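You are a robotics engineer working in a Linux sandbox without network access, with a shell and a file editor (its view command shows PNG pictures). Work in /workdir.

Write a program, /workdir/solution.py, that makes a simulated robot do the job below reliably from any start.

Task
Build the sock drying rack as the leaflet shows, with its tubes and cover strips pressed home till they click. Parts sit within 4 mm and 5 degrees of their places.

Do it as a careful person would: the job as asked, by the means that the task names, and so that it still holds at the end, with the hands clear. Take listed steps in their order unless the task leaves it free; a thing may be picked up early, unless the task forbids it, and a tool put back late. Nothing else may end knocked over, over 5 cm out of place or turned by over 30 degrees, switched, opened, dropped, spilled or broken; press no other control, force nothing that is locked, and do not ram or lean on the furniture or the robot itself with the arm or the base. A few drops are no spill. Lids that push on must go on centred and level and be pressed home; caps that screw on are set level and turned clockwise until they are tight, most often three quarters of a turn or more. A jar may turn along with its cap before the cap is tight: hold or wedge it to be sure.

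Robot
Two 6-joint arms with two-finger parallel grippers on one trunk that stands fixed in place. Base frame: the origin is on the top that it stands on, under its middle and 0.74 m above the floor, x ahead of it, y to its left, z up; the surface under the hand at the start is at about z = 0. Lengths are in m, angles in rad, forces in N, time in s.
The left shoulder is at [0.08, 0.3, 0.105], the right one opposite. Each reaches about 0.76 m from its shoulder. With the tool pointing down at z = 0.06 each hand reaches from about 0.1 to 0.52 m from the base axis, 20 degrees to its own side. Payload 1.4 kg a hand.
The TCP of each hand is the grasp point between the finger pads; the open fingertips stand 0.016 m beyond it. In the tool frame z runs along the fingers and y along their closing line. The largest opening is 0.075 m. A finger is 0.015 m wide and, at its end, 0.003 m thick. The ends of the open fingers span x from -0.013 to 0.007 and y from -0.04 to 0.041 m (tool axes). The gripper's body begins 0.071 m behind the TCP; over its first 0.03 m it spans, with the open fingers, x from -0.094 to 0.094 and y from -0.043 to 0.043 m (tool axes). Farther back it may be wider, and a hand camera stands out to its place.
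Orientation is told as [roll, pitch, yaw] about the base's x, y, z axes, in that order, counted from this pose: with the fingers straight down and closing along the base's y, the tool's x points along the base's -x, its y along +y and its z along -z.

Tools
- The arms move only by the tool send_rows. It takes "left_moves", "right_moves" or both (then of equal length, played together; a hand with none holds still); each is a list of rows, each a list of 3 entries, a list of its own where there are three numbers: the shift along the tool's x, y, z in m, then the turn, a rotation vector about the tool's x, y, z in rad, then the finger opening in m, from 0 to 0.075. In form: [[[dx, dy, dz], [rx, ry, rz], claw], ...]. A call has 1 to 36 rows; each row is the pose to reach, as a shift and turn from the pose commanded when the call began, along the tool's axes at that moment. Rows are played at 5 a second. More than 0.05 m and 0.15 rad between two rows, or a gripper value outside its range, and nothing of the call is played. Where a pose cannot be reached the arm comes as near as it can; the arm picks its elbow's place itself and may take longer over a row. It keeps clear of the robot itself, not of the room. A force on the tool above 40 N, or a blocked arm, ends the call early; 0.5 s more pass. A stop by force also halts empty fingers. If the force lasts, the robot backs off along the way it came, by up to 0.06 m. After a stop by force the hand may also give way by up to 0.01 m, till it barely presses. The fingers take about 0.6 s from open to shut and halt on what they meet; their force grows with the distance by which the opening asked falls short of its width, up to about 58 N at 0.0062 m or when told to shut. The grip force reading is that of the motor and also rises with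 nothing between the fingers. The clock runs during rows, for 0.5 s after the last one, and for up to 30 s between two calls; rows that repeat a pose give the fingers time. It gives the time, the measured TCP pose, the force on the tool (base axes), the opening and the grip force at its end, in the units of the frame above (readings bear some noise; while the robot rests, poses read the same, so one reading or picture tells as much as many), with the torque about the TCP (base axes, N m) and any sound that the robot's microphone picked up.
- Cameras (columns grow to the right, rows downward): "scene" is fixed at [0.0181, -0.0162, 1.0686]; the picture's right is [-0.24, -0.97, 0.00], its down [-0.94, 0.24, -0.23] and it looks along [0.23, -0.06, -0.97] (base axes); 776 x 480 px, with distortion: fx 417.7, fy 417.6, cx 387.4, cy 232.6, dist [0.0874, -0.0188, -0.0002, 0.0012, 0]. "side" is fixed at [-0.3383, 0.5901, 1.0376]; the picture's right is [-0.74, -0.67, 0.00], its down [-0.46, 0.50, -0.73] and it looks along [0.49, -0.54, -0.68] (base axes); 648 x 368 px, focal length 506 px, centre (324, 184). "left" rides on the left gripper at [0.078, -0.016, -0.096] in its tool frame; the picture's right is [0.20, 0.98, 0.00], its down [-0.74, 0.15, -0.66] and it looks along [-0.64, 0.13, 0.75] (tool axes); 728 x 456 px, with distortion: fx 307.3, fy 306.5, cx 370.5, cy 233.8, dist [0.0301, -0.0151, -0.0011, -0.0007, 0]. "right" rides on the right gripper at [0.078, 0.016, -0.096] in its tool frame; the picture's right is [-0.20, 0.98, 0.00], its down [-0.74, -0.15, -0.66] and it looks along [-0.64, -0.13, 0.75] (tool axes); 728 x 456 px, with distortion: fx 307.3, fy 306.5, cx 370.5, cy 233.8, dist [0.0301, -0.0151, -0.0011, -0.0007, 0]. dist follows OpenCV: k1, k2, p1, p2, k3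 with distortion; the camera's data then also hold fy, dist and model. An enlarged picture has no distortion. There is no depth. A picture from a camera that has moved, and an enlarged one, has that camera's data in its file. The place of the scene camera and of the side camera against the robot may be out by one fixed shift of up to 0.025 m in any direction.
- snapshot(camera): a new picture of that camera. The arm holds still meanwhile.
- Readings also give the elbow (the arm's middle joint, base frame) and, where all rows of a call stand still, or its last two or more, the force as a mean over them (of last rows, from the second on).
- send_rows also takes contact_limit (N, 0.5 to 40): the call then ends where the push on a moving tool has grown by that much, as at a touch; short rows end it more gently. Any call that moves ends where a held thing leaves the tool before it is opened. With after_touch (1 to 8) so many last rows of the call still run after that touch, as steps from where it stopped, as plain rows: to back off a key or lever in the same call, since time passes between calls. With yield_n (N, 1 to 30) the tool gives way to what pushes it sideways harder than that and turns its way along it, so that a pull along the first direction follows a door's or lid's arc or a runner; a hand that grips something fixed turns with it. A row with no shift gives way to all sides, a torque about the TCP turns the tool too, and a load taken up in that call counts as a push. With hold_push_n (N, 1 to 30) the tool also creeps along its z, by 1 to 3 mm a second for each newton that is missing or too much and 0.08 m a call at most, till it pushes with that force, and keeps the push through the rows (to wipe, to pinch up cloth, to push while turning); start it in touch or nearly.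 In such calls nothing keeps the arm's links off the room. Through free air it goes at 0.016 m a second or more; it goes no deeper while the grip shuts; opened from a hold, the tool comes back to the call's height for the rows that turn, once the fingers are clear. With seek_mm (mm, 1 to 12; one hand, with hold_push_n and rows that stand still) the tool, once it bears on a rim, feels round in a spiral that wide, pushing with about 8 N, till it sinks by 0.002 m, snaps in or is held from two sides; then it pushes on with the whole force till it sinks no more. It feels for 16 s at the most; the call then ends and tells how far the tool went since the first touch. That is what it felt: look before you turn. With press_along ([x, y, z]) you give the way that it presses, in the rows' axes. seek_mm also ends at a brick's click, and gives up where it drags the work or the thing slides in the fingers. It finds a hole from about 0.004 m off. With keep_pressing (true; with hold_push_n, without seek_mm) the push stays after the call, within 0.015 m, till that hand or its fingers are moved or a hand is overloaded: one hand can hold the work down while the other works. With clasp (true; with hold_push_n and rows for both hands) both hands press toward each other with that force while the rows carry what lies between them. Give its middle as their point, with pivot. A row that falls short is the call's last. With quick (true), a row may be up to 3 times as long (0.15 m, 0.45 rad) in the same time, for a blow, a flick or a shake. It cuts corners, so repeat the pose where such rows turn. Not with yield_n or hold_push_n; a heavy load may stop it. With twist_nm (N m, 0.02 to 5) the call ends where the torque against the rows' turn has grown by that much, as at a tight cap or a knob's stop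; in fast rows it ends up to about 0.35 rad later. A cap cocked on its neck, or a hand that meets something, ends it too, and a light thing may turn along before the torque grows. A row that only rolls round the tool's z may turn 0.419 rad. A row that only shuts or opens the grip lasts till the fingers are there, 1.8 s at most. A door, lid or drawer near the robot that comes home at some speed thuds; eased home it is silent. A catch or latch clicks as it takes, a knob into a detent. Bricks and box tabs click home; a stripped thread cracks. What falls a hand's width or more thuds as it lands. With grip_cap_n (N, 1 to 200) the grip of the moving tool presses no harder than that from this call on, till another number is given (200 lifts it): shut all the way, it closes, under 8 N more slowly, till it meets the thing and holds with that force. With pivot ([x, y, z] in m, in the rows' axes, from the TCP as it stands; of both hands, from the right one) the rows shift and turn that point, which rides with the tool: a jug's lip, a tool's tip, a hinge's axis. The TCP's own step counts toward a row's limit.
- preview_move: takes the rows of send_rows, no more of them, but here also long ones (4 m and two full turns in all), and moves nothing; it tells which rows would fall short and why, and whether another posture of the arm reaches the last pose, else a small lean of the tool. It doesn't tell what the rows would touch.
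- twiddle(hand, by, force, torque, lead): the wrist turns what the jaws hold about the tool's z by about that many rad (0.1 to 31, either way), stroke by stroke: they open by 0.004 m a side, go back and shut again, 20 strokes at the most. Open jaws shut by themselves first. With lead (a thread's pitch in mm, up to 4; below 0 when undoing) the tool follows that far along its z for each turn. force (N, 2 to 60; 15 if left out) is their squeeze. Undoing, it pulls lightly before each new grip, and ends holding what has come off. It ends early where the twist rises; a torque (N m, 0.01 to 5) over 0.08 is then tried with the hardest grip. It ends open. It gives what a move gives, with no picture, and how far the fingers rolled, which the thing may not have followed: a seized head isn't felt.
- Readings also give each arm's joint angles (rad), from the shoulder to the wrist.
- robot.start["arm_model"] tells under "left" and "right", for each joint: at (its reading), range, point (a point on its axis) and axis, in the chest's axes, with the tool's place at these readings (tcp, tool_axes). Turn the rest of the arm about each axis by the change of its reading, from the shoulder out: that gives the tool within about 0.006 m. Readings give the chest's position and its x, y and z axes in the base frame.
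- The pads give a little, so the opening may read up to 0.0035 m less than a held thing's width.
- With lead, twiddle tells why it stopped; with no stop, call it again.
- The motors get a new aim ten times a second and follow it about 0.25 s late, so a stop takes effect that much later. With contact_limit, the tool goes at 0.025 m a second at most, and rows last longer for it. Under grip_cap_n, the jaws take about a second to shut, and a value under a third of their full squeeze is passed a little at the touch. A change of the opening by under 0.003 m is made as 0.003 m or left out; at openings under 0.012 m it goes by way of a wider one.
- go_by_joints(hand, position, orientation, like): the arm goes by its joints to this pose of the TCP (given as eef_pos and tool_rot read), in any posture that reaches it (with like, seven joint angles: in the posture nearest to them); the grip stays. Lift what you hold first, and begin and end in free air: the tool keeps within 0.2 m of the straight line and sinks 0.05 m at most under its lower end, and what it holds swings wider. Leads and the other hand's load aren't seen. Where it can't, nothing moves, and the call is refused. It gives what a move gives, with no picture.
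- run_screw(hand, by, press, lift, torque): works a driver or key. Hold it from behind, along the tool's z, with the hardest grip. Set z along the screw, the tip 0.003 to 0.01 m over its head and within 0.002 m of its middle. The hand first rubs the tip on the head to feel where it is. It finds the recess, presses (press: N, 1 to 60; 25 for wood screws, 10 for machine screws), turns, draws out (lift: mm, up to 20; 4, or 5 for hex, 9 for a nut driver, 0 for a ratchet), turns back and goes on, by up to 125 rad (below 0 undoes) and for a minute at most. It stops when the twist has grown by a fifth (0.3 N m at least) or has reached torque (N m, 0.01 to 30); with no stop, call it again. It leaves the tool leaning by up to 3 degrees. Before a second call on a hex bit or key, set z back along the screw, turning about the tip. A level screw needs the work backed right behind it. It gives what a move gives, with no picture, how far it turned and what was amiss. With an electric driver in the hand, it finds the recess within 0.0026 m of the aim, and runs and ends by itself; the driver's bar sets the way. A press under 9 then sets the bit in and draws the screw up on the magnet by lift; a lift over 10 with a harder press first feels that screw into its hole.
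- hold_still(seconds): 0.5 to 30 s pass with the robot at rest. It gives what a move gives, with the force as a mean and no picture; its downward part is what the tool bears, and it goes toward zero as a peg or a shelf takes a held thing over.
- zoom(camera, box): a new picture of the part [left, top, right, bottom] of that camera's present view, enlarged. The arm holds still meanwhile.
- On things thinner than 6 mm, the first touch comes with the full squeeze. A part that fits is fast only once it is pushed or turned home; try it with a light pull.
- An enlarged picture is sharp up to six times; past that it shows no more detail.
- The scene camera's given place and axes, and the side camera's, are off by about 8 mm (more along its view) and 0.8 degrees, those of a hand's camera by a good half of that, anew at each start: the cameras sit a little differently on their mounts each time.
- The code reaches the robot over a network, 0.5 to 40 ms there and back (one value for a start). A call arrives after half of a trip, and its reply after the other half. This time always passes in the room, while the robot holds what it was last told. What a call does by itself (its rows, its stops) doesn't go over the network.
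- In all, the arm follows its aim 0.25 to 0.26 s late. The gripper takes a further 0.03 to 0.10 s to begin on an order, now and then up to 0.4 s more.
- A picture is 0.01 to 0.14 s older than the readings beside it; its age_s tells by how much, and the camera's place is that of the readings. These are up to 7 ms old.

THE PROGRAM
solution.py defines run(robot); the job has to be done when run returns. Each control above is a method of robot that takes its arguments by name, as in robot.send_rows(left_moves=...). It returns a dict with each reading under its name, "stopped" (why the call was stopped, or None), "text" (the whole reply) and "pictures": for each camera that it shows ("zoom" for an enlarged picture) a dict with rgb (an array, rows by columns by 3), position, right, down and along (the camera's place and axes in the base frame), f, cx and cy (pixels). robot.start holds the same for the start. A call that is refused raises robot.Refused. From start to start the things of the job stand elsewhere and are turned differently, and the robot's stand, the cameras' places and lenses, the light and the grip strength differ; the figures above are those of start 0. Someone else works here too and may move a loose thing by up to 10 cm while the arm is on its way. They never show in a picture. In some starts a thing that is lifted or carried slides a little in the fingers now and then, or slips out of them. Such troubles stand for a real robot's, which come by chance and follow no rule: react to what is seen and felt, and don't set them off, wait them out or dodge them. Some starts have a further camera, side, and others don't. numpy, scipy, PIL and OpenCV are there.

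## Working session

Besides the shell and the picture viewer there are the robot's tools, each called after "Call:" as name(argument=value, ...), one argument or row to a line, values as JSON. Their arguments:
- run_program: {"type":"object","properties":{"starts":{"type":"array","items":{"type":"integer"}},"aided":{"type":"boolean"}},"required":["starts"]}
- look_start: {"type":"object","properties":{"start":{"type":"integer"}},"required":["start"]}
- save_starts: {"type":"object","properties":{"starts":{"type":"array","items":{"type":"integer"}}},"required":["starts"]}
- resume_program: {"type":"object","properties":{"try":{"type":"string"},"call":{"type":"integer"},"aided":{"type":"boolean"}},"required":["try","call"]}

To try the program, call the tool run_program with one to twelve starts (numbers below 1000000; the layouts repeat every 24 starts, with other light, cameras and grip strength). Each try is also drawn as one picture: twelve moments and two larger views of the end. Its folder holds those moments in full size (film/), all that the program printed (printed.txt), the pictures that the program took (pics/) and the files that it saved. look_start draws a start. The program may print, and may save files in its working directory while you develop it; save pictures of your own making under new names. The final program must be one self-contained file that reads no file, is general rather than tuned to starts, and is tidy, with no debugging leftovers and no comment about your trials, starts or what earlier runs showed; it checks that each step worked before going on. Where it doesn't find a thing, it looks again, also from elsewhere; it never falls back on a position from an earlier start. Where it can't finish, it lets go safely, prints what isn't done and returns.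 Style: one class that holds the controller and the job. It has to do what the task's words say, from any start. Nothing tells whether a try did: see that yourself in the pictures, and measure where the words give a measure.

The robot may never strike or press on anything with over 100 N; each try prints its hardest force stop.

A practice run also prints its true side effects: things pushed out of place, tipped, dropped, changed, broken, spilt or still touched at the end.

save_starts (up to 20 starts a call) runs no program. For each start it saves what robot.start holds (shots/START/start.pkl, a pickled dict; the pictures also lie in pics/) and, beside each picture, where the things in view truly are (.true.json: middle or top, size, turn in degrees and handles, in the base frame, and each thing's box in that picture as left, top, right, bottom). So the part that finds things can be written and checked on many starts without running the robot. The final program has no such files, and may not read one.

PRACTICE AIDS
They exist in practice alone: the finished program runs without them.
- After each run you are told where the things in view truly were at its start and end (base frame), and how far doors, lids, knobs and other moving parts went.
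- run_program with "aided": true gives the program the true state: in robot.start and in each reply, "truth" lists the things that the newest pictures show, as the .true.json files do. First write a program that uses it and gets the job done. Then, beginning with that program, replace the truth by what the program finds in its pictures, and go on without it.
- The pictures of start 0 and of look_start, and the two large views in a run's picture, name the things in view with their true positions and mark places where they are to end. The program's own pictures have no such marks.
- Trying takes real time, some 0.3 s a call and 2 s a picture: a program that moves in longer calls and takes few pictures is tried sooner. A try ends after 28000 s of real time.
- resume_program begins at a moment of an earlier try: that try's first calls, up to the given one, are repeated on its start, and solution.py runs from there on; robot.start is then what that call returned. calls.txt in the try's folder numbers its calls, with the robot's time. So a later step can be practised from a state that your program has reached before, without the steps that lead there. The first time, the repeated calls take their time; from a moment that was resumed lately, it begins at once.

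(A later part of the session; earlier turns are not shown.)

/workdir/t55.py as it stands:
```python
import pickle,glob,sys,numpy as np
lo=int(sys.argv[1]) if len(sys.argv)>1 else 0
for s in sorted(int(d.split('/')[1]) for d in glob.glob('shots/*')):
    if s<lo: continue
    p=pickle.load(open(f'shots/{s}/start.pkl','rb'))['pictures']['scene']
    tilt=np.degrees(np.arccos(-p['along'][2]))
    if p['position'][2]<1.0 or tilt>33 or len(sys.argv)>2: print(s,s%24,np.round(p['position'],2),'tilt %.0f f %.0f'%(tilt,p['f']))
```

Call:
run_program(
  starts=[480,481,482,483,484,485,486,487,488,489,490,491],
)

```text
start 480: the program ran to its end; ended at 1510 s after 770 calls; force stops 0; side effects: none; picture: runs/050_start480/film.png
truly, at the start (base frame, m): rack base middle [0.306, -0.188, 0.017], turned -178.0 degrees; notched rail middle [0.338, -0.447, 0.024], turned -7.0 degrees; notched rail middle [0.4, -0.47, 0.024], turned 0.0 degrees; drying rod middle [0.132, 0.109, 0.023], turned -103.0 degrees; drying rod middle [0.165, 0.101, 0.023], turned -103.0 degrees; drying rod middle [0.198, 0.094, 0.023], turned -103.0 degrees; drying rod middle [0.231, 0.086, 0.023], turned -103.0 degrees; drying rod middle [0.264, 0.079, 0.023], turned -103.0 degrees; drying rod middle [0.298, 0.071, 0.023], turned -103.0 degrees; upright tube middle [0.476, -0.413, 0.085], turned -95.0 degrees; upright tube middle [0.471, -0.473, 0.085], turned -95.0 degrees; upright tube middle [0.466, -0.533, 0.085], turned -95.0 degrees; upright tube middle [0.461, -0.593, 0.085], turned -95.0 degrees; cover strip middle [0.118, -0.434, 0.005], turned -92.0 degrees; cover strip middle [0.271, -0.458, 0.005], turned 5.0 degrees; small hanger middle [0.447, 0.525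, 0.005], turned -90.0 degrees
truly, at the end (base frame, m): rack base middle [0.306, -0.188, 0.017], turned -178.0 degrees; notched rail middle [0.418, -0.184, 0.174], turned 2.0 degrees; notched rail middle [0.194, -0.193, 0.174], turned -178.0 degrees; drying rod middle [0.307, -0.205, 0.183], turned -178.0 degrees; drying rod middle [0.309, -0.24, 0.183], turned -178.0 degrees; drying rod middle [0.302, -0.104, 0.183], turned -178.0 degrees; drying rod middle [0.304, -0.138, 0.183], turned -178.0 degrees; drying rod middle [0.305, -0.172, 0.183], turned -178.0 degrees; drying rod middle [0.311, -0.273, 0.183], turned -178.0 degrees; upright tube middle [0.197, -0.269, 0.086], turned -60.0 degrees; upright tube middle [0.191, -0.117, 0.086], turned -98.0 degrees; upright tube middle [0.421, -0.259, 0.086], turned -38.0 degrees; upright tube middle [0.415, -0.107, 0.086], turned -15.0 degrees; cover strip middle [0.194, -0.193, 0.194], turned 3.0 degrees; cover strip middle [0.418, -0.184, 0.194], turned -178.0 degrees

start 481: the program ran to its end; ended at 1394 s after 676 calls; force stops 0; side effects: none; picture: runs/050_start481/film.png
truly, at the start (base frame, m): rack base middle [0.359, 0.235, 0.017], turned -174.0 degrees; notched rail middle [0.314, -0.102, 0.024], turned 0.0 degrees; notched rail middle [0.368, -0.07, 0.024], turned -5.0 degrees; drying rod middle [0.143, 0.588, 0.023], turned -101.0 degrees; drying rod middle [0.176, 0.581, 0.023], turned -101.0 degrees; drying rod middle [0.21, 0.575, 0.023], turned -101.0 degrees; drying rod middle [0.243, 0.568, 0.023], turned -101.0 degrees; drying rod middle [0.277, 0.562, 0.023], turned -101.0 degrees; drying rod middle [0.31, 0.556, 0.023], turned -101.0 degrees; upright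 tube middle [0.49, 0.038, 0.085], turned -95.0 degrees; upright tube middle [0.485, -0.022, 0.085], turned -95.0 degrees; upright tube middle [0.48, -0.082, 0.085], turned -95.0 degrees; upright tube middle [0.474, -0.142, 0.085], turned -95.0 degrees; cover strip middle [0.137, -0.057, 0.005], turned 29.0 degrees; cover strip middle [0.254, -0.008, 0.005], turned 9.0 degrees; leaflet middle [0.66, 0.201, 0.133], turned -94.0 degrees
truly, at the end (base frame, m): rack base middle [0.359, 0.234, 0.017], turned -174.0 degrees; notched rail middle [0.47, 0.246, 0.174], turned 6.0 degrees; notched rail middle [0.248, 0.222, 0.174], turned 6.0 degrees; drying rod middle [0.369, 0.149, 0.183], turned -174.0 degrees; drying rod middle [0.362, 0.217, 0.183], turned -174.0 degrees; drying rod middle [0.356, 0.285, 0.183], turned -174.0 degrees; drying rod middle [0.351, 0.319, 0.183], turned -174.0 degrees; drying rod middle [0.357, 0.251, 0.183], turned -174.0 degrees; drying rod middle [0.366, 0.183, 0.183], turned -174.0 degrees; upright tube middle [0.239, 0.298, 0.086], turned -88.0 degrees; upright tube middle [0.478, 0.171, 0.086], turned -39.0 degrees; upright tube middle [0.462, 0.322, 0.086], turned 7.0 degrees; upright tube middle [0.255, 0.147, 0.086], turned -169.0 degrees; cover strip middle [0.47, 0.246, 0.194], turned 6.0 degrees; cover strip middle [0.248, 0.222, 0.194], turned 6.0 degrees

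start 482: the program ran to its end; ended at 1417 s after 703 calls; force stops 0; side effects: none; picture: runs/050_start482/film.png
truly, at the start (base frame, m): rack base middle [0.266, 0.066, 0.017], turned -2.0 degrees; notched rail middle [0.35, -0.37, 0.024], turned -177.0 degrees; notched rail middle [0.408, -0.254, 0.024], turned 1.0 degrees; drying rod middle [0.284, 0.321, 0.023], turned -57.0 degrees; drying rod middle [0.313, 0.34, 0.023], turned -57.0 degrees; drying rod middle [0.341, 0.358, 0.023], turned -57.0 degrees; drying rod middle [0.37, 0.377, 0.023], turned -57.0 degrees; drying rod middle [0.398, 0.396, 0.023], turned -57.0 degrees; drying rod middle [0.426, 0.414, 0.023], turned -57.0 degrees; upright tube middle [0.479, -0.212, 0.085], turned -85.0 degrees; upright tube middle [0.484, -0.272, 0.085], turned -85.0 degrees; upright tube middle [0.489, -0.332, 0.085], turned -85.0 degrees; upright tube middle [0.495, -0.392, 0.085], turned -85.0 degrees; cover strip middle [0.08, -0.153, 0.005], turned 49.0 degrees; cover strip middle [0.244, -0.257, 0.005], turned -26.0 degrees; tube holder middle [0.487, -0.302, 0.016], turned -85.0 degrees
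truly, at the end (base frame, m): rack base middle [0.266, 0.065, 0.017], turned -2.0 degrees; notched rail middle [0.377, 0.062, 0.174], turned -2.0 degrees; notched rail middle [0.153, 0.069, 0.174], turned 178.0 degrees; drying rod middle [0.263, -0.019, 0.183], turned -2.0 degrees; drying rod middle [0.267, 0.083, 0.183], turned -2.0 degrees; drying rod middle [0.263, 0.015, 0.183], turned -2.0 degrees; drying rod middle [0.269, 0.151, 0.183], turned -2.0 degrees; drying rod middle [0.265, 0.048, 0.183], turned -2.0 degrees; drying rod middle [0.267, 0.117, 0.183], turned -2.0 degrees; upright tube middle [0.375, -0.014, 0.086], turned -98.0 degrees; upright tube middle [0.151, -0.007, 0.086], turned 46.0 degrees; upright tube middle [0.38, 0.138, 0.086], turned 11.0 degrees; upright tube middle [0.156, 0.145, 0.086], turned 116.0 degrees; cover strip middle [0.153, 0.069, 0.194], turned -2.0 degrees; cover strip middle [0.377, 0.062, 0.194], turned -2.0 degrees

start 483: the program ran to its end; ended at 1382 s after 686 calls; force stops 0; side effects: none; picture: runs/050_start483/film.png
truly, at the start (base frame, m): rack base middle [0.25, -0.168, 0.017], turned -78.0 degrees; notched rail middle [0.349, -0.5, 0.024], turned 4.0 degrees; notched rail middle [0.4, -0.47, 0.024], turned 0.0 degrees; drying rod middle [0.255, 0.163, 0.023], turned -81.0 degrees; drying rod middle [0.289, 0.168, 0.023], turned -81.0 degrees; drying rod middle [0.322, 0.174, 0.023], turned -81.0 degrees; drying rod middle [0.356, 0.179, 0.023], turned -81.0 degrees; drying rod middle [0.389, 0.185, 0.023], turned -81.0 degrees; drying rod middle [0.423, 0.19, 0.023], turned -81.0 degrees; upright tube middle [0.487, -0.368, 0.085], turned -99.0 degrees; upright tube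 middle [0.484, -0.427, 0.085], turned -93.0 degrees; upright tube middle [0.482, -0.487, 0.085], turned -93.0 degrees; upright tube middle [0.479, -0.547, 0.085], turned -93.0 degrees; cover strip middle [0.145, -0.523, 0.005], turned -56.0 degrees; cover strip middle [0.291, -0.45, 0.005], turned 4.0 degrees; rod rest middle [0.34, 0.177, 0.013], turned -81.0 degrees
truly, at the end (base frame, m): rack base middle [0.25, -0.168, 0.017], turned -78.0 degrees; notched rail middle [0.227, -0.058, 0.174], turned 101.0 degrees; notched rail middle [0.272, -0.277, 0.174], turned 102.0 degrees; drying rod middle [0.3, -0.158, 0.183], turned -78.0 degrees; drying rod middle [0.333, -0.151, 0.183], turned -78.0 degrees; drying rod middle [0.199, -0.177, 0.183], turned -78.0 degrees; drying rod middle [0.233, -0.17, 0.183], turned -78.0 degrees; drying rod middle [0.266, -0.163, 0.183], turned -78.0 degrees; drying rod middle [0.166, -0.186, 0.183], turned -78.0 degrees; upright tube middle [0.198, -0.293, 0.086], turned -86.0 degrees; upright tube middle [0.301, -0.043, 0.086], turned -88.0 degrees; upright tube middle [0.153, -0.074, 0.086], turned -20.0 degrees; upright tube middle [0.347, -0.263, 0.086], turned -36.0 degrees; cover strip middle [0.227, -0.058, 0.194], turned 101.0 degrees; cover strip middle [0.272, -0.277, 0.194], turned 102.0 degrees

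start 484: the program ran to its end; ended at 1477 s after 727 calls; force stops 0; side effects: none; picture: runs/050_start484/film.png
truly, at the start (base frame, m): rack base middle [0.364, 0.123, 0.017], turned 105.0 degrees; notched rail middle [0.344, -0.215, 0.024], turned 1.0 degrees; notched rail middle [0.398, -0.179, 0.024], turned -3.0 degrees; drying rod middle [0.154, 0.486, 0.023], turned -102.0 degrees; drying rod middle [0.187, 0.48, 0.023], turned -102.0 degrees; drying rod middle [0.221, 0.473, 0.023], turned -102.0 degrees; drying rod middle [0.254, 0.466, 0.023], turned -102.0 degrees; drying rod middle [0.287, 0.459, 0.023], turned -102.0 degrees; drying rod middle [0.321, 0.452, 0.023], turned -102.0 degrees; upright tube middle [0.479, -0.121, 0.085], turned -85.0 degrees; upright tube middle [0.484, -0.181, 0.085], turned -85.0 degrees; upright tube middle [0.489, -0.241, 0.085], turned -85.0 degrees; upright tube middle [0.494, -0.301, 0.085], turned -85.0 degrees; cover strip middle [0.078, -0.041, 0.005], turned -179.0 degrees; cover strip middle [0.239, -0.246, 0.005], turned 168.0 degrees; rod rest middle [0.238, 0.469, 0.013], turned -102.0 degrees
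truly, at the end (base frame, m): rack base middle [0.364, 0.122, 0.017], turned 104.0 degrees; notched rail middle [0.336, 0.231, 0.174], turned 105.0 degrees; notched rail middle [0.391, 0.014, 0.174], turned -76.0 degrees; drying rod middle [0.282, 0.101, 0.183], turned 104.0 degrees; drying rod middle [0.315, 0.108, 0.183], turned 104.0 degrees; drying rod middle [0.446, 0.143, 0.183], turned 104.0 degrees; drying rod middle [0.38, 0.126, 0.183], turned 104.0 degrees; drying rod middle [0.348, 0.117, 0.183], turned 104.0 degrees; drying rod middle [0.414, 0.133, 0.183], turned 104.0 degrees; upright tube middle [0.409, 0.25, 0.086], turned 21.0 degrees; upright tube middle [0.262, 0.212, 0.086], turned 36.0 degrees; upright tube middle [0.465, 0.033, 0.086], turned -90.0 degrees; upright tube middle [0.318, -0.005, 0.086], turned 6.0 degrees; cover strip middle [0.336, 0.231, 0.194], turned -75.0 degrees; cover strip middle [0.391, 0.014, 0.194], turned 105.0 degrees
the rail is no longer where it was

start 485: the program ran to its end; ended at 1430 s after 708 calls; force stops 0; side effects: none; picture: runs/050_start485/film.png
truly, at the start (base frame, m): rack base middle [0.28, -0.192, 0.017], turned -102.0 degrees; notched rail middle [0.446, -0.163, 0.024], turned 0.0 degrees; notched rail middle [0.355, -0.505, 0.024], turned -180.0 degrees; drying rod middle [0.213, 0.182, 0.023], turned -110.0 degrees; drying rod middle [0.245, 0.171, 0.023], turned -110.0 degrees; drying rod middle [0.277, 0.16, 0.023], turned -110.0 degrees; drying rod middle [0.31, 0.148, 0.023], turned -110.0 degrees; drying rod middle [0.342, 0.137, 0.023], turned -110.0 degrees; drying rod middle [0.374, 0.126, 0.023], turned -110.0 degrees; upright tube middle [0.488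, -0.384, 0.085], turned -95.0 degrees; upright tube middle [0.483, -0.444, 0.085], turned -95.0 degrees; upright tube middle [0.478, -0.504, 0.085], turned -95.0 degrees; upright tube middle [0.473, -0.563, 0.085], turned -95.0 degrees; cover strip middle [0.133, -0.495, 0.005], turned -167.0 degrees; cover strip middle [0.254, -0.474, 0.005], turned -4.0 degrees; rod rest middle [0.294, 0.154, 0.013], turned -110.0 degrees
truly, at the end (base frame, m): rack base middle [0.28, -0.192, 0.017], turned -102.0 degrees; notched rail middle [0.257, -0.302, 0.174], turned 78.0 degrees; notched rail middle [0.302, -0.082, 0.174], turned -102.0 degrees; drying rod middle [0.362, -0.211, 0.183], turned -102.0 degrees; drying rod middle [0.196, -0.176, 0.183], turned -102.0 degrees; drying rod middle [0.329, -0.204, 0.183], turned -101.0 degrees; drying rod middle [0.296, -0.197, 0.183], turned -101.0 degrees; drying rod middle [0.229, -0.182, 0.183], turned -102.0 degrees; drying rod middle [0.263, -0.187, 0.183], turned -102.0 degrees; upright tube middle [0.183, -0.287, 0.086], turned -112.0 degrees; upright tube middle [0.228, -0.067, 0.086], turned -104.0 degrees; upright tube middle [0.332, -0.317, 0.086], turned -154.0 degrees; upright tube middle [0.377, -0.098, 0.086], turned -11.0 degrees; cover strip middle [0.302, -0.082, 0.194], turned 78.0 degrees; cover strip middle [0.257, -0.302, 0.194], turned 78.0 degrees

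start 486: the program ran to its end; ended at 1492 s after 720 calls; force stops 0; side effects: none; picture: runs/050_start486/film.png
truly, at the start (base frame, m): rack base middle [0.343, -0.128, 0.017], turned -84.0 degrees; notched rail middle [0.307, -0.474, 0.024], turned 154.0 degrees; notched rail middle [0.401, -0.427, 0.024], turned 2.0 degrees; drying rod middle [0.272, 0.22, 0.023], turned -87.0 degrees; drying rod middle [0.306, 0.222, 0.023], turned -87.0 degrees; drying rod middle [0.34, 0.223, 0.023], turned -87.0 degrees; drying rod middle [0.374, 0.225, 0.023], turned -87.0 degrees; drying rod middle [0.408, 0.227, 0.023], turned -87.0 degrees; drying rod middle [0.442, 0.229, 0.023], turned -87.0 degrees; upright tube middle [0.484, -0.369, 0.085], turned -94.0 degrees; upright tube middle [0.479, -0.429, 0.085], turned -94.0 degrees; upright tube middle [0.474, -0.489, 0.085], turned -94.0 degrees; upright tube middle [0.47, -0.548, 0.085], turned -94.0 degrees; cover strip middle [0.21, -0.42, 0.005], turned 0.0 degrees; cover strip middle [0.141, -0.274, 0.005], turned 176.0 degrees; rod rest middle [0.358, 0.224, 0.013], turned -87.0 degrees
truly, at the end (base frame, m): rack base middle [0.343, -0.128, 0.017], turned -83.0 degrees; notched rail middle [0.331, -0.017, 0.174], turned -83.0 degrees; notched rail middle [0.355, -0.239, 0.174], turned 97.0 degrees; drying rod middle [0.394, -0.124, 0.183], turned -84.0 degrees; drying rod middle [0.427, -0.117, 0.183], turned -84.0 degrees; drying rod middle [0.259, -0.137, 0.183], turned -84.0 degrees; drying rod middle [0.326, -0.13, 0.183], turned -84.0 degrees; drying rod middle [0.292, -0.132, 0.183], turned -84.0 degrees; drying rod middle [0.36, -0.126, 0.183], turned -84.0 degrees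; upright tube middle [0.28, -0.248, 0.086], turned -109.0 degrees; upright tube middle [0.431, -0.231, 0.086], turned -148.0 degrees; upright tube middle [0.406, -0.008, 0.086], turned -5.0 degrees; upright tube middle [0.255, -0.026, 0.086], turned -101.0 degrees; cover strip middle [0.355, -0.239, 0.194], turned 97.0 degrees; cover strip middle [0.331, -0.017, 0.194], turned -83.0 degrees

start 487: the program ran to its end; ended at 1390 s after 685 calls; force stops 0; side effects: none; picture: runs/050_start487/film.png
truly, at the start (base frame, m): rack base middle [0.345, -0.034, 0.017], turned -90.0 degrees; notched rail middle [0.452, -0.489, 0.024], turned -88.0 degrees; notched rail middle [0.413, -0.302, 0.024], turned -1.0 degrees; drying rod middle [0.302, 0.312, 0.023], turned -111.0 degrees; drying rod middle [0.334, 0.3, 0.023], turned -111.0 degrees; drying rod middle [0.366, 0.288, 0.023], turned -111.0 degrees; drying rod middle [0.398, 0.276, 0.023], turned -111.0 degrees; drying rod middle [0.429, 0.264, 0.023], turned -111.0 degrees; drying rod middle [0.461, 0.252, 0.023], turned -111.0 degrees; upright tube middle [0.48, -0.243, 0.085], turned -92.0 degrees; upright tube middle [0.479, -0.302, 0.085], turned -91.0 degrees; upright tube middle [0.478, -0.362, 0.085], turned -91.0 degrees; upright tube middle [0.477, -0.422, 0.085], turned -91.0 degrees; cover strip middle [0.12, -0.042, 0.005], turned 179.0 degrees; cover strip middle [0.278, -0.326, 0.005], turned -10.0 degrees; rod rest middle [0.382, 0.282, 0.013], turned -111.0 degrees
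truly, at the end (base frame, m): rack base middle [0.345, -0.034, 0.017], turned -91.0 degrees; notched rail middle [0.347, 0.078, 0.174], turned -91.0 degrees; notched rail middle [0.345, -0.147, 0.174], turned -91.0 degrees; drying rod middle [0.397, -0.035, 0.183], turned -91.0 degrees; drying rod middle [0.261, -0.035, 0.183], turned 89.0 degrees; drying rod middle [0.295, -0.035, 0.183], turned 89.0 degrees; drying rod middle [0.363, -0.036, 0.183], turned -91.0 degrees; drying rod middle [0.431, -0.036, 0.183], turned 89.0 degrees; drying rod middle [0.329, -0.034, 0.183], turned 89.0 degrees; upright tube middle [0.268, -0.145, 0.086], turned -107.0 degrees; upright tube middle [0.42, -0.147, 0.086], turned -9.0 degrees; upright tube middle [0.422, 0.077, 0.086], turned 25.0 degrees; upright tube middle [0.27, 0.079, 0.086], turned -96.0 degrees; cover strip middle [0.347, 0.078, 0.194], turned -91.0 degrees; cover strip middle [0.345, -0.147, 0.194], turned -91.0 degrees

start 488: the program ran to its end; ended at 1497 s after 744 calls; force stops 0; side effects: none; picture: runs/050_start488/film.png
truly, at the start (base frame, m): rack base middle [0.32, 0.128, 0.017], turned -88.0 degrees; notched rail middle [0.337, -0.199, 0.024], turned -1.0 degrees; notched rail middle [0.383, -0.212, 0.024], turned 1.0 degrees; drying rod middle [0.186, 0.495, 0.023], turned -112.0 degrees; drying rod middle [0.217, 0.482, 0.023], turned -112.0 degrees; drying rod middle [0.249, 0.469, 0.023], turned -112.0 degrees; drying rod middle [0.28, 0.457, 0.023], turned -112.0 degrees; drying rod middle [0.312, 0.444, 0.023], turned -112.0 degrees; drying rod middle [0.343, 0.431, 0.023], turned -112.0 degrees; upright tube middle [0.493, -0.108, 0.085], turned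 -89.0 degrees; upright tube middle [0.494, -0.168, 0.085], turned -89.0 degrees; upright tube middle [0.494, -0.229, 0.085], turned -99.0 degrees; upright tube middle [0.495, -0.288, 0.085], turned -89.0 degrees; cover strip middle [0.086, -0.034, 0.005], turned -172.0 degrees; cover strip middle [0.282, -0.154, 0.005], turned 1.0 degrees; tube holder middle [0.494, -0.198, 0.016], turned -89.0 degrees
truly, at the end (base frame, m): rack base middle [0.32, 0.128, 0.017], turned -88.0 degrees; notched rail middle [0.317, 0.24, 0.174], turned 92.0 degrees; notched rail middle [0.323, 0.016, 0.174], turned -88.0 degrees; drying rod middle [0.405, 0.131, 0.183], turned 92.0 degrees; drying rod middle [0.371, 0.128, 0.183], turned 92.0 degrees; drying rod middle [0.269, 0.127, 0.183], turned 92.0 degrees; drying rod middle [0.303, 0.126, 0.183], turned 92.0 degrees; drying rod middle [0.337, 0.129, 0.183], turned 92.0 degrees; drying rod middle [0.235, 0.126, 0.183], turned 92.0 degrees; upright tube middle [0.393, 0.242, 0.086], turned -15.0 degrees; upright tube middle [0.241, 0.238, 0.086], turned 7.0 degrees; upright tube middle [0.247, 0.014, 0.086], turned 10.0 degrees; upright tube middle [0.399, 0.018, 0.086], turned -68.0 degrees; cover strip middle [0.317, 0.24, 0.194], turned -88.0 degrees; cover strip middle [0.323, 0.016, 0.194], turned -88.0 degrees

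start 489: the program ran to its end; ended at 1404 s after 684 calls; force stops 0; side effects: none; picture: runs/050_start489/film.png
truly, at the start (base frame, m): rack base middle [0.236, 0.003, 0.017], turned 168.0 degrees; notched rail middle [0.336, -0.309, 0.024], turned 9.0 degrees; notched rail middle [0.398, -0.286, 0.024], turned 0.0 degrees; drying rod middle [0.252, 0.317, 0.023], turned -59.0 degrees; drying rod middle [0.281, 0.335, 0.023], turned -59.0 degrees; drying rod middle [0.31, 0.352, 0.023], turned -59.0 degrees; drying rod middle [0.339, 0.37, 0.023], turned -59.0 degrees; drying rod middle [0.368, 0.388, 0.023], turned -59.0 degrees; drying rod middle [0.397, 0.405, 0.023], turned -59.0 degrees; upright tube middle [0.465, -0.234, 0.085], turned -96.0 degrees; upright tube middle [0.475, -0.297, 0.085], turned -85.0 degrees; upright tube middle [0.481, -0.357, 0.085], turned -85.0 degrees; upright tube middle [0.486, -0.417, 0.085], turned -85.0 degrees; cover strip middle [0.155, -0.335, 0.005], turned -177.0 degrees; cover strip middle [0.249, -0.258, 0.005], turned -14.0 degrees; rod rest middle [0.325, 0.362, 0.013], turned -59.0 degrees
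truly, at the end (base frame, m): rack base middle [0.236, 0.003, 0.017], turned 168.0 degrees; notched rail middle [0.126, 0.026, 0.174], turned 168.0 degrees; notched rail middle [0.346, -0.021, 0.174], turned -12.0 degrees; drying rod middle [0.253, 0.086, 0.183], turned 168.0 degrees; drying rod middle [0.245, 0.052, 0.183], turned -12.0 degrees; drying rod middle [0.226, -0.048, 0.183], turned 168.0 degrees; drying rod middle [0.238, 0.019, 0.183], turned -12.0 degrees; drying rod middle [0.233, -0.014, 0.183], turned 168.0 degrees; drying rod middle [0.219, -0.08, 0.183], turned 168.0 degrees; upright tube middle [0.329, -0.095, 0.086], turned -63.0 degrees; upright tube middle [0.361, 0.053, 0.086], turned 91.0 degrees; upright tube middle [0.143, 0.101, 0.086], turned 118.0 degrees; upright tube middle [0.11, -0.048, 0.086], turned 35.0 degrees; cover strip middle [0.126, 0.026, 0.194], turned -12.0 degrees; cover strip middle [0.346, -0.021, 0.194], turned -12.0 degrees

start 490: the program ran to its end; ended at 1521 s after 768 calls; force stops 0; side effects: none; picture: runs/050_start490/film.png
truly, at the start (base frame, m): rack base middle [0.243, -0.343, 0.017], turned -91.0 degrees; notched rail middle [0.055, -0.646, 0.024], turned -8.0 degrees; notched rail middle [0.276, -0.751, 0.024], turned -177.0 degrees; drying rod middle [0.221, 0.005, 0.023], turned -95.0 degrees; drying rod middle [0.254, 0.002, 0.023], turned -95.0 degrees; drying rod middle [0.288, -0.001, 0.023], turned -95.0 degrees; drying rod middle [0.322, -0.004, 0.023], turned -95.0 degrees; drying rod middle [0.356, -0.007, 0.023], turned -95.0 degrees; drying rod middle [0.39, -0.01, 0.023], turned -95.0 degrees; upright tube middle [0.408, -0.585, 0.085], turned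 -67.0 degrees; upright tube middle [0.431, -0.64, 0.085], turned -67.0 degrees; upright tube middle [0.455, -0.695, 0.085], turned -67.0 degrees; upright tube middle [0.478, -0.751, 0.085], turned -67.0 degrees; cover strip middle [0.123, -0.619, 0.005], turned -7.0 degrees; cover strip middle [0.223, -0.615, 0.005], turned 5.0 degrees; small hanger middle [0.397, 0.375, 0.005], turned -90.0 degrees
truly, at the end (base frame, m): rack base middle [0.243, -0.343, 0.017], turned -91.0 degrees; notched rail middle [0.241, -0.454, 0.174], turned 89.0 degrees; notched rail middle [0.244, -0.232, 0.174], turned -91.0 degrees; drying rod middle [0.226, -0.344, 0.183], turned 89.0 degrees; drying rod middle [0.26, -0.344, 0.183], turned 89.0 degrees; drying rod middle [0.158, -0.341, 0.183], turned 89.0 degrees; drying rod middle [0.192, -0.343, 0.183], turned 89.0 degrees; drying rod middle [0.294, -0.345, 0.183], turned 89.0 degrees; drying rod middle [0.328, -0.344, 0.183], turned 89.0 degrees; upright tube middle [0.169, -0.23, 0.086], turned -36.0 degrees; upright tube middle [0.165, -0.454, 0.086], turned 172.0 degrees; upright tube middle [0.321, -0.232, 0.086], turned -100.0 degrees; upright tube middle [0.317, -0.456, 0.086], turned -118.0 degrees; cover strip middle [0.244, -0.232, 0.194], turned 89.0 degrees; cover strip middle [0.241, -0.454, 0.194], turned 89.0 degrees

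start 491: the program ran to its end; ended at 1557 s after 787 calls; force stops 0; side effects: none; picture: runs/050_start491/film.png
truly, at the start (base frame, m): rack base middle [0.278, -0.225, 0.017], turned 177.0 degrees; notched rail middle [0.405, -0.771, 0.024], turned 115.0 degrees; notched rail middle [0.303, -0.578, 0.024], turned -4.0 degrees; drying rod middle [0.209, 0.059, 0.023], turned -79.0 degrees; drying rod middle [0.243, 0.065, 0.023], turned -79.0 degrees; drying rod middle [0.276, 0.072, 0.023], turned -79.0 degrees; drying rod middle [0.309, 0.078, 0.023], turned -79.0 degrees; drying rod middle [0.343, 0.085, 0.023], turned -79.0 degrees; drying rod middle [0.376, 0.092, 0.023], turned -79.0 degrees; upright tube middle [0.476, -0.481, 0.085], turned -98.0 degrees; upright tube middle [0.468, -0.54, 0.085], turned -98.0 degrees; upright tube middle [0.46, -0.6, 0.085], turned -98.0 degrees; upright tube middle [0.453, -0.659, 0.085], turned -98.0 degrees; cover strip middle [0.204, -0.575, 0.005], turned 2.0 degrees; cover strip middle [0.099, -0.535, 0.005], turned -146.0 degrees; small hanger middle [0.447, 0.425, 0.005], turned -90.0 degrees
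truly, at the end (base frame, m): rack base middle [0.279, -0.225, 0.017], turned 177.0 degrees; notched rail middle [0.39, -0.231, 0.174], turned 177.0 degrees; notched rail middle [0.166, -0.22, 0.174], turned 177.0 degrees; drying rod middle [0.285, -0.14, 0.183], turned 177.0 degrees; drying rod middle [0.28, -0.208, 0.183], turned 177.0 degrees; drying rod middle [0.283, -0.174, 0.183], turned 177.0 degrees; drying rod middle [0.278, -0.242, 0.183], turned 177.0 degrees; drying rod middle [0.276, -0.276, 0.183], turned 177.0 degrees; drying rod middle [0.276, -0.31, 0.183], turned 177.0 degrees; upright tube middle [0.163, -0.295, 0.086], turned -104.0 degrees; upright tube middle [0.17, -0.143, 0.086], turned -105.0 degrees; upright tube middle [0.394, -0.155, 0.086], turned 3.0 degrees; upright tube middle [0.387, -0.306, 0.086], turned -1.0 degrees; cover strip middle [0.166, -0.22, 0.194], turned 177.0 degrees; cover strip middle [0.39, -0.231, 0.194], turned -3.0 degrees
the rail is no longer where it was
```

View /workdir/runs/050_start489/film.png

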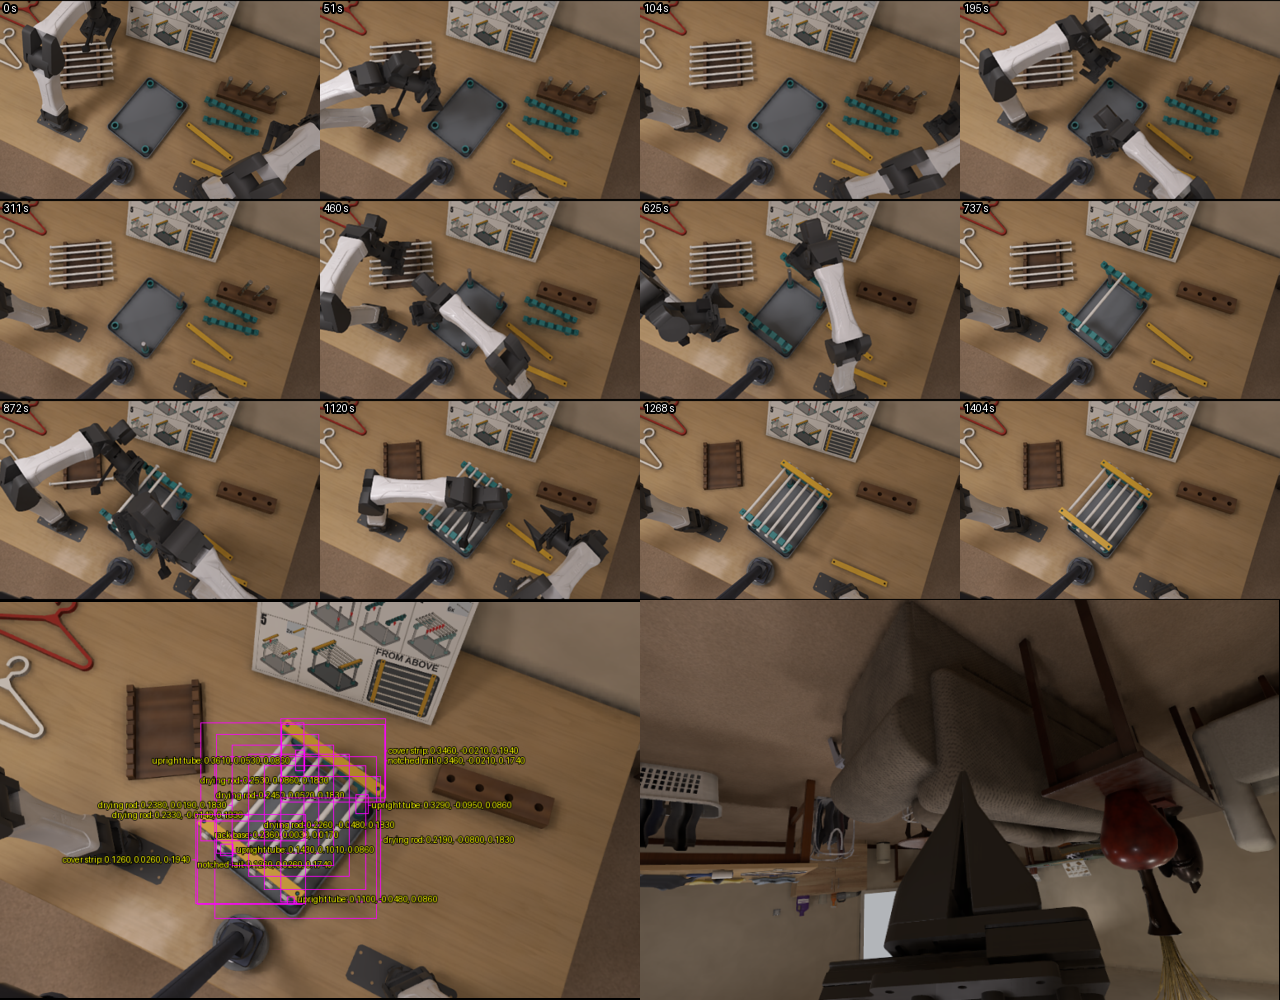

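```bash
cd /workdir; python3 t55.py; cat ends.py
```

```text
476 20 [-0.06 -0.01  0.61] tilt 40 f 301
1004 20 [0.63 0.44 0.95] tilt 29 f 496
1028 20 [-0.42 -0.66  1.1 ] tilt 42 f 649
2060 20 [-0.1  -0.92  1.04] tilt 44 f 649
2228 20 [-0.39 -0.73  1.06] tilt 44 f 649
2612 20 [-0.19 -0.9   1.02] tilt 45 f 649
2636 20 [-0.42 -0.76  1.02] tilt 46 f 649
2708 20 [-0.19  0.49  0.9 ] tilt 42 f 546
2780 20 [-0.03  0.52  0.96] tilt 34 f 471
2804 20 [-0.28 -0.64  1.2 ] tilt 36 f 649
# ends.py FILE : lines "start base(x y) 2 rails 6 rods 4 tubes 2 strips" in mm -> worst offset of each kind from its place
import sys,numpy as np
N=(np.arange(6)-2.5)*34
for l in open(sys.argv[1]):
    v=list(map(float,l.split()));s=int(v[0]);yaw=v[1];p=np.reshape(v[2:],(-1,2));b,ra,ro,tu,st=p[0],p[1:3],p[3:9],p[9:13],p[13:]
    def err(P,G,a):
        R=np.array([[np.cos(a),np.sin(a)],[-np.sin(a),np.cos(a)]]);d=np.linalg.norm(((P-b)@R.T)[:,None]-np.array(G),axis=2)
        assert len(set(d.argmin(1)))==len(G);return d.min(1)
    S=[(x,y) for x in(-112,112) for y in(-76,76)];A=np.radians(yaw+np.linspace(-.6,.6,61));a=A[np.argmin([(err(tu,S,x)**2).sum() for x in A])]
    print(s,'tube %.1f rail %.1f rod %.1f strip %.1f'%(err(tu,S,a).max(),err(ra,[(-112,0),(112,0)],a).max(),err(ro,[(0,y) for y in N],a).max(),err(st,[(-112,0),(112,0)],a).max()))
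```

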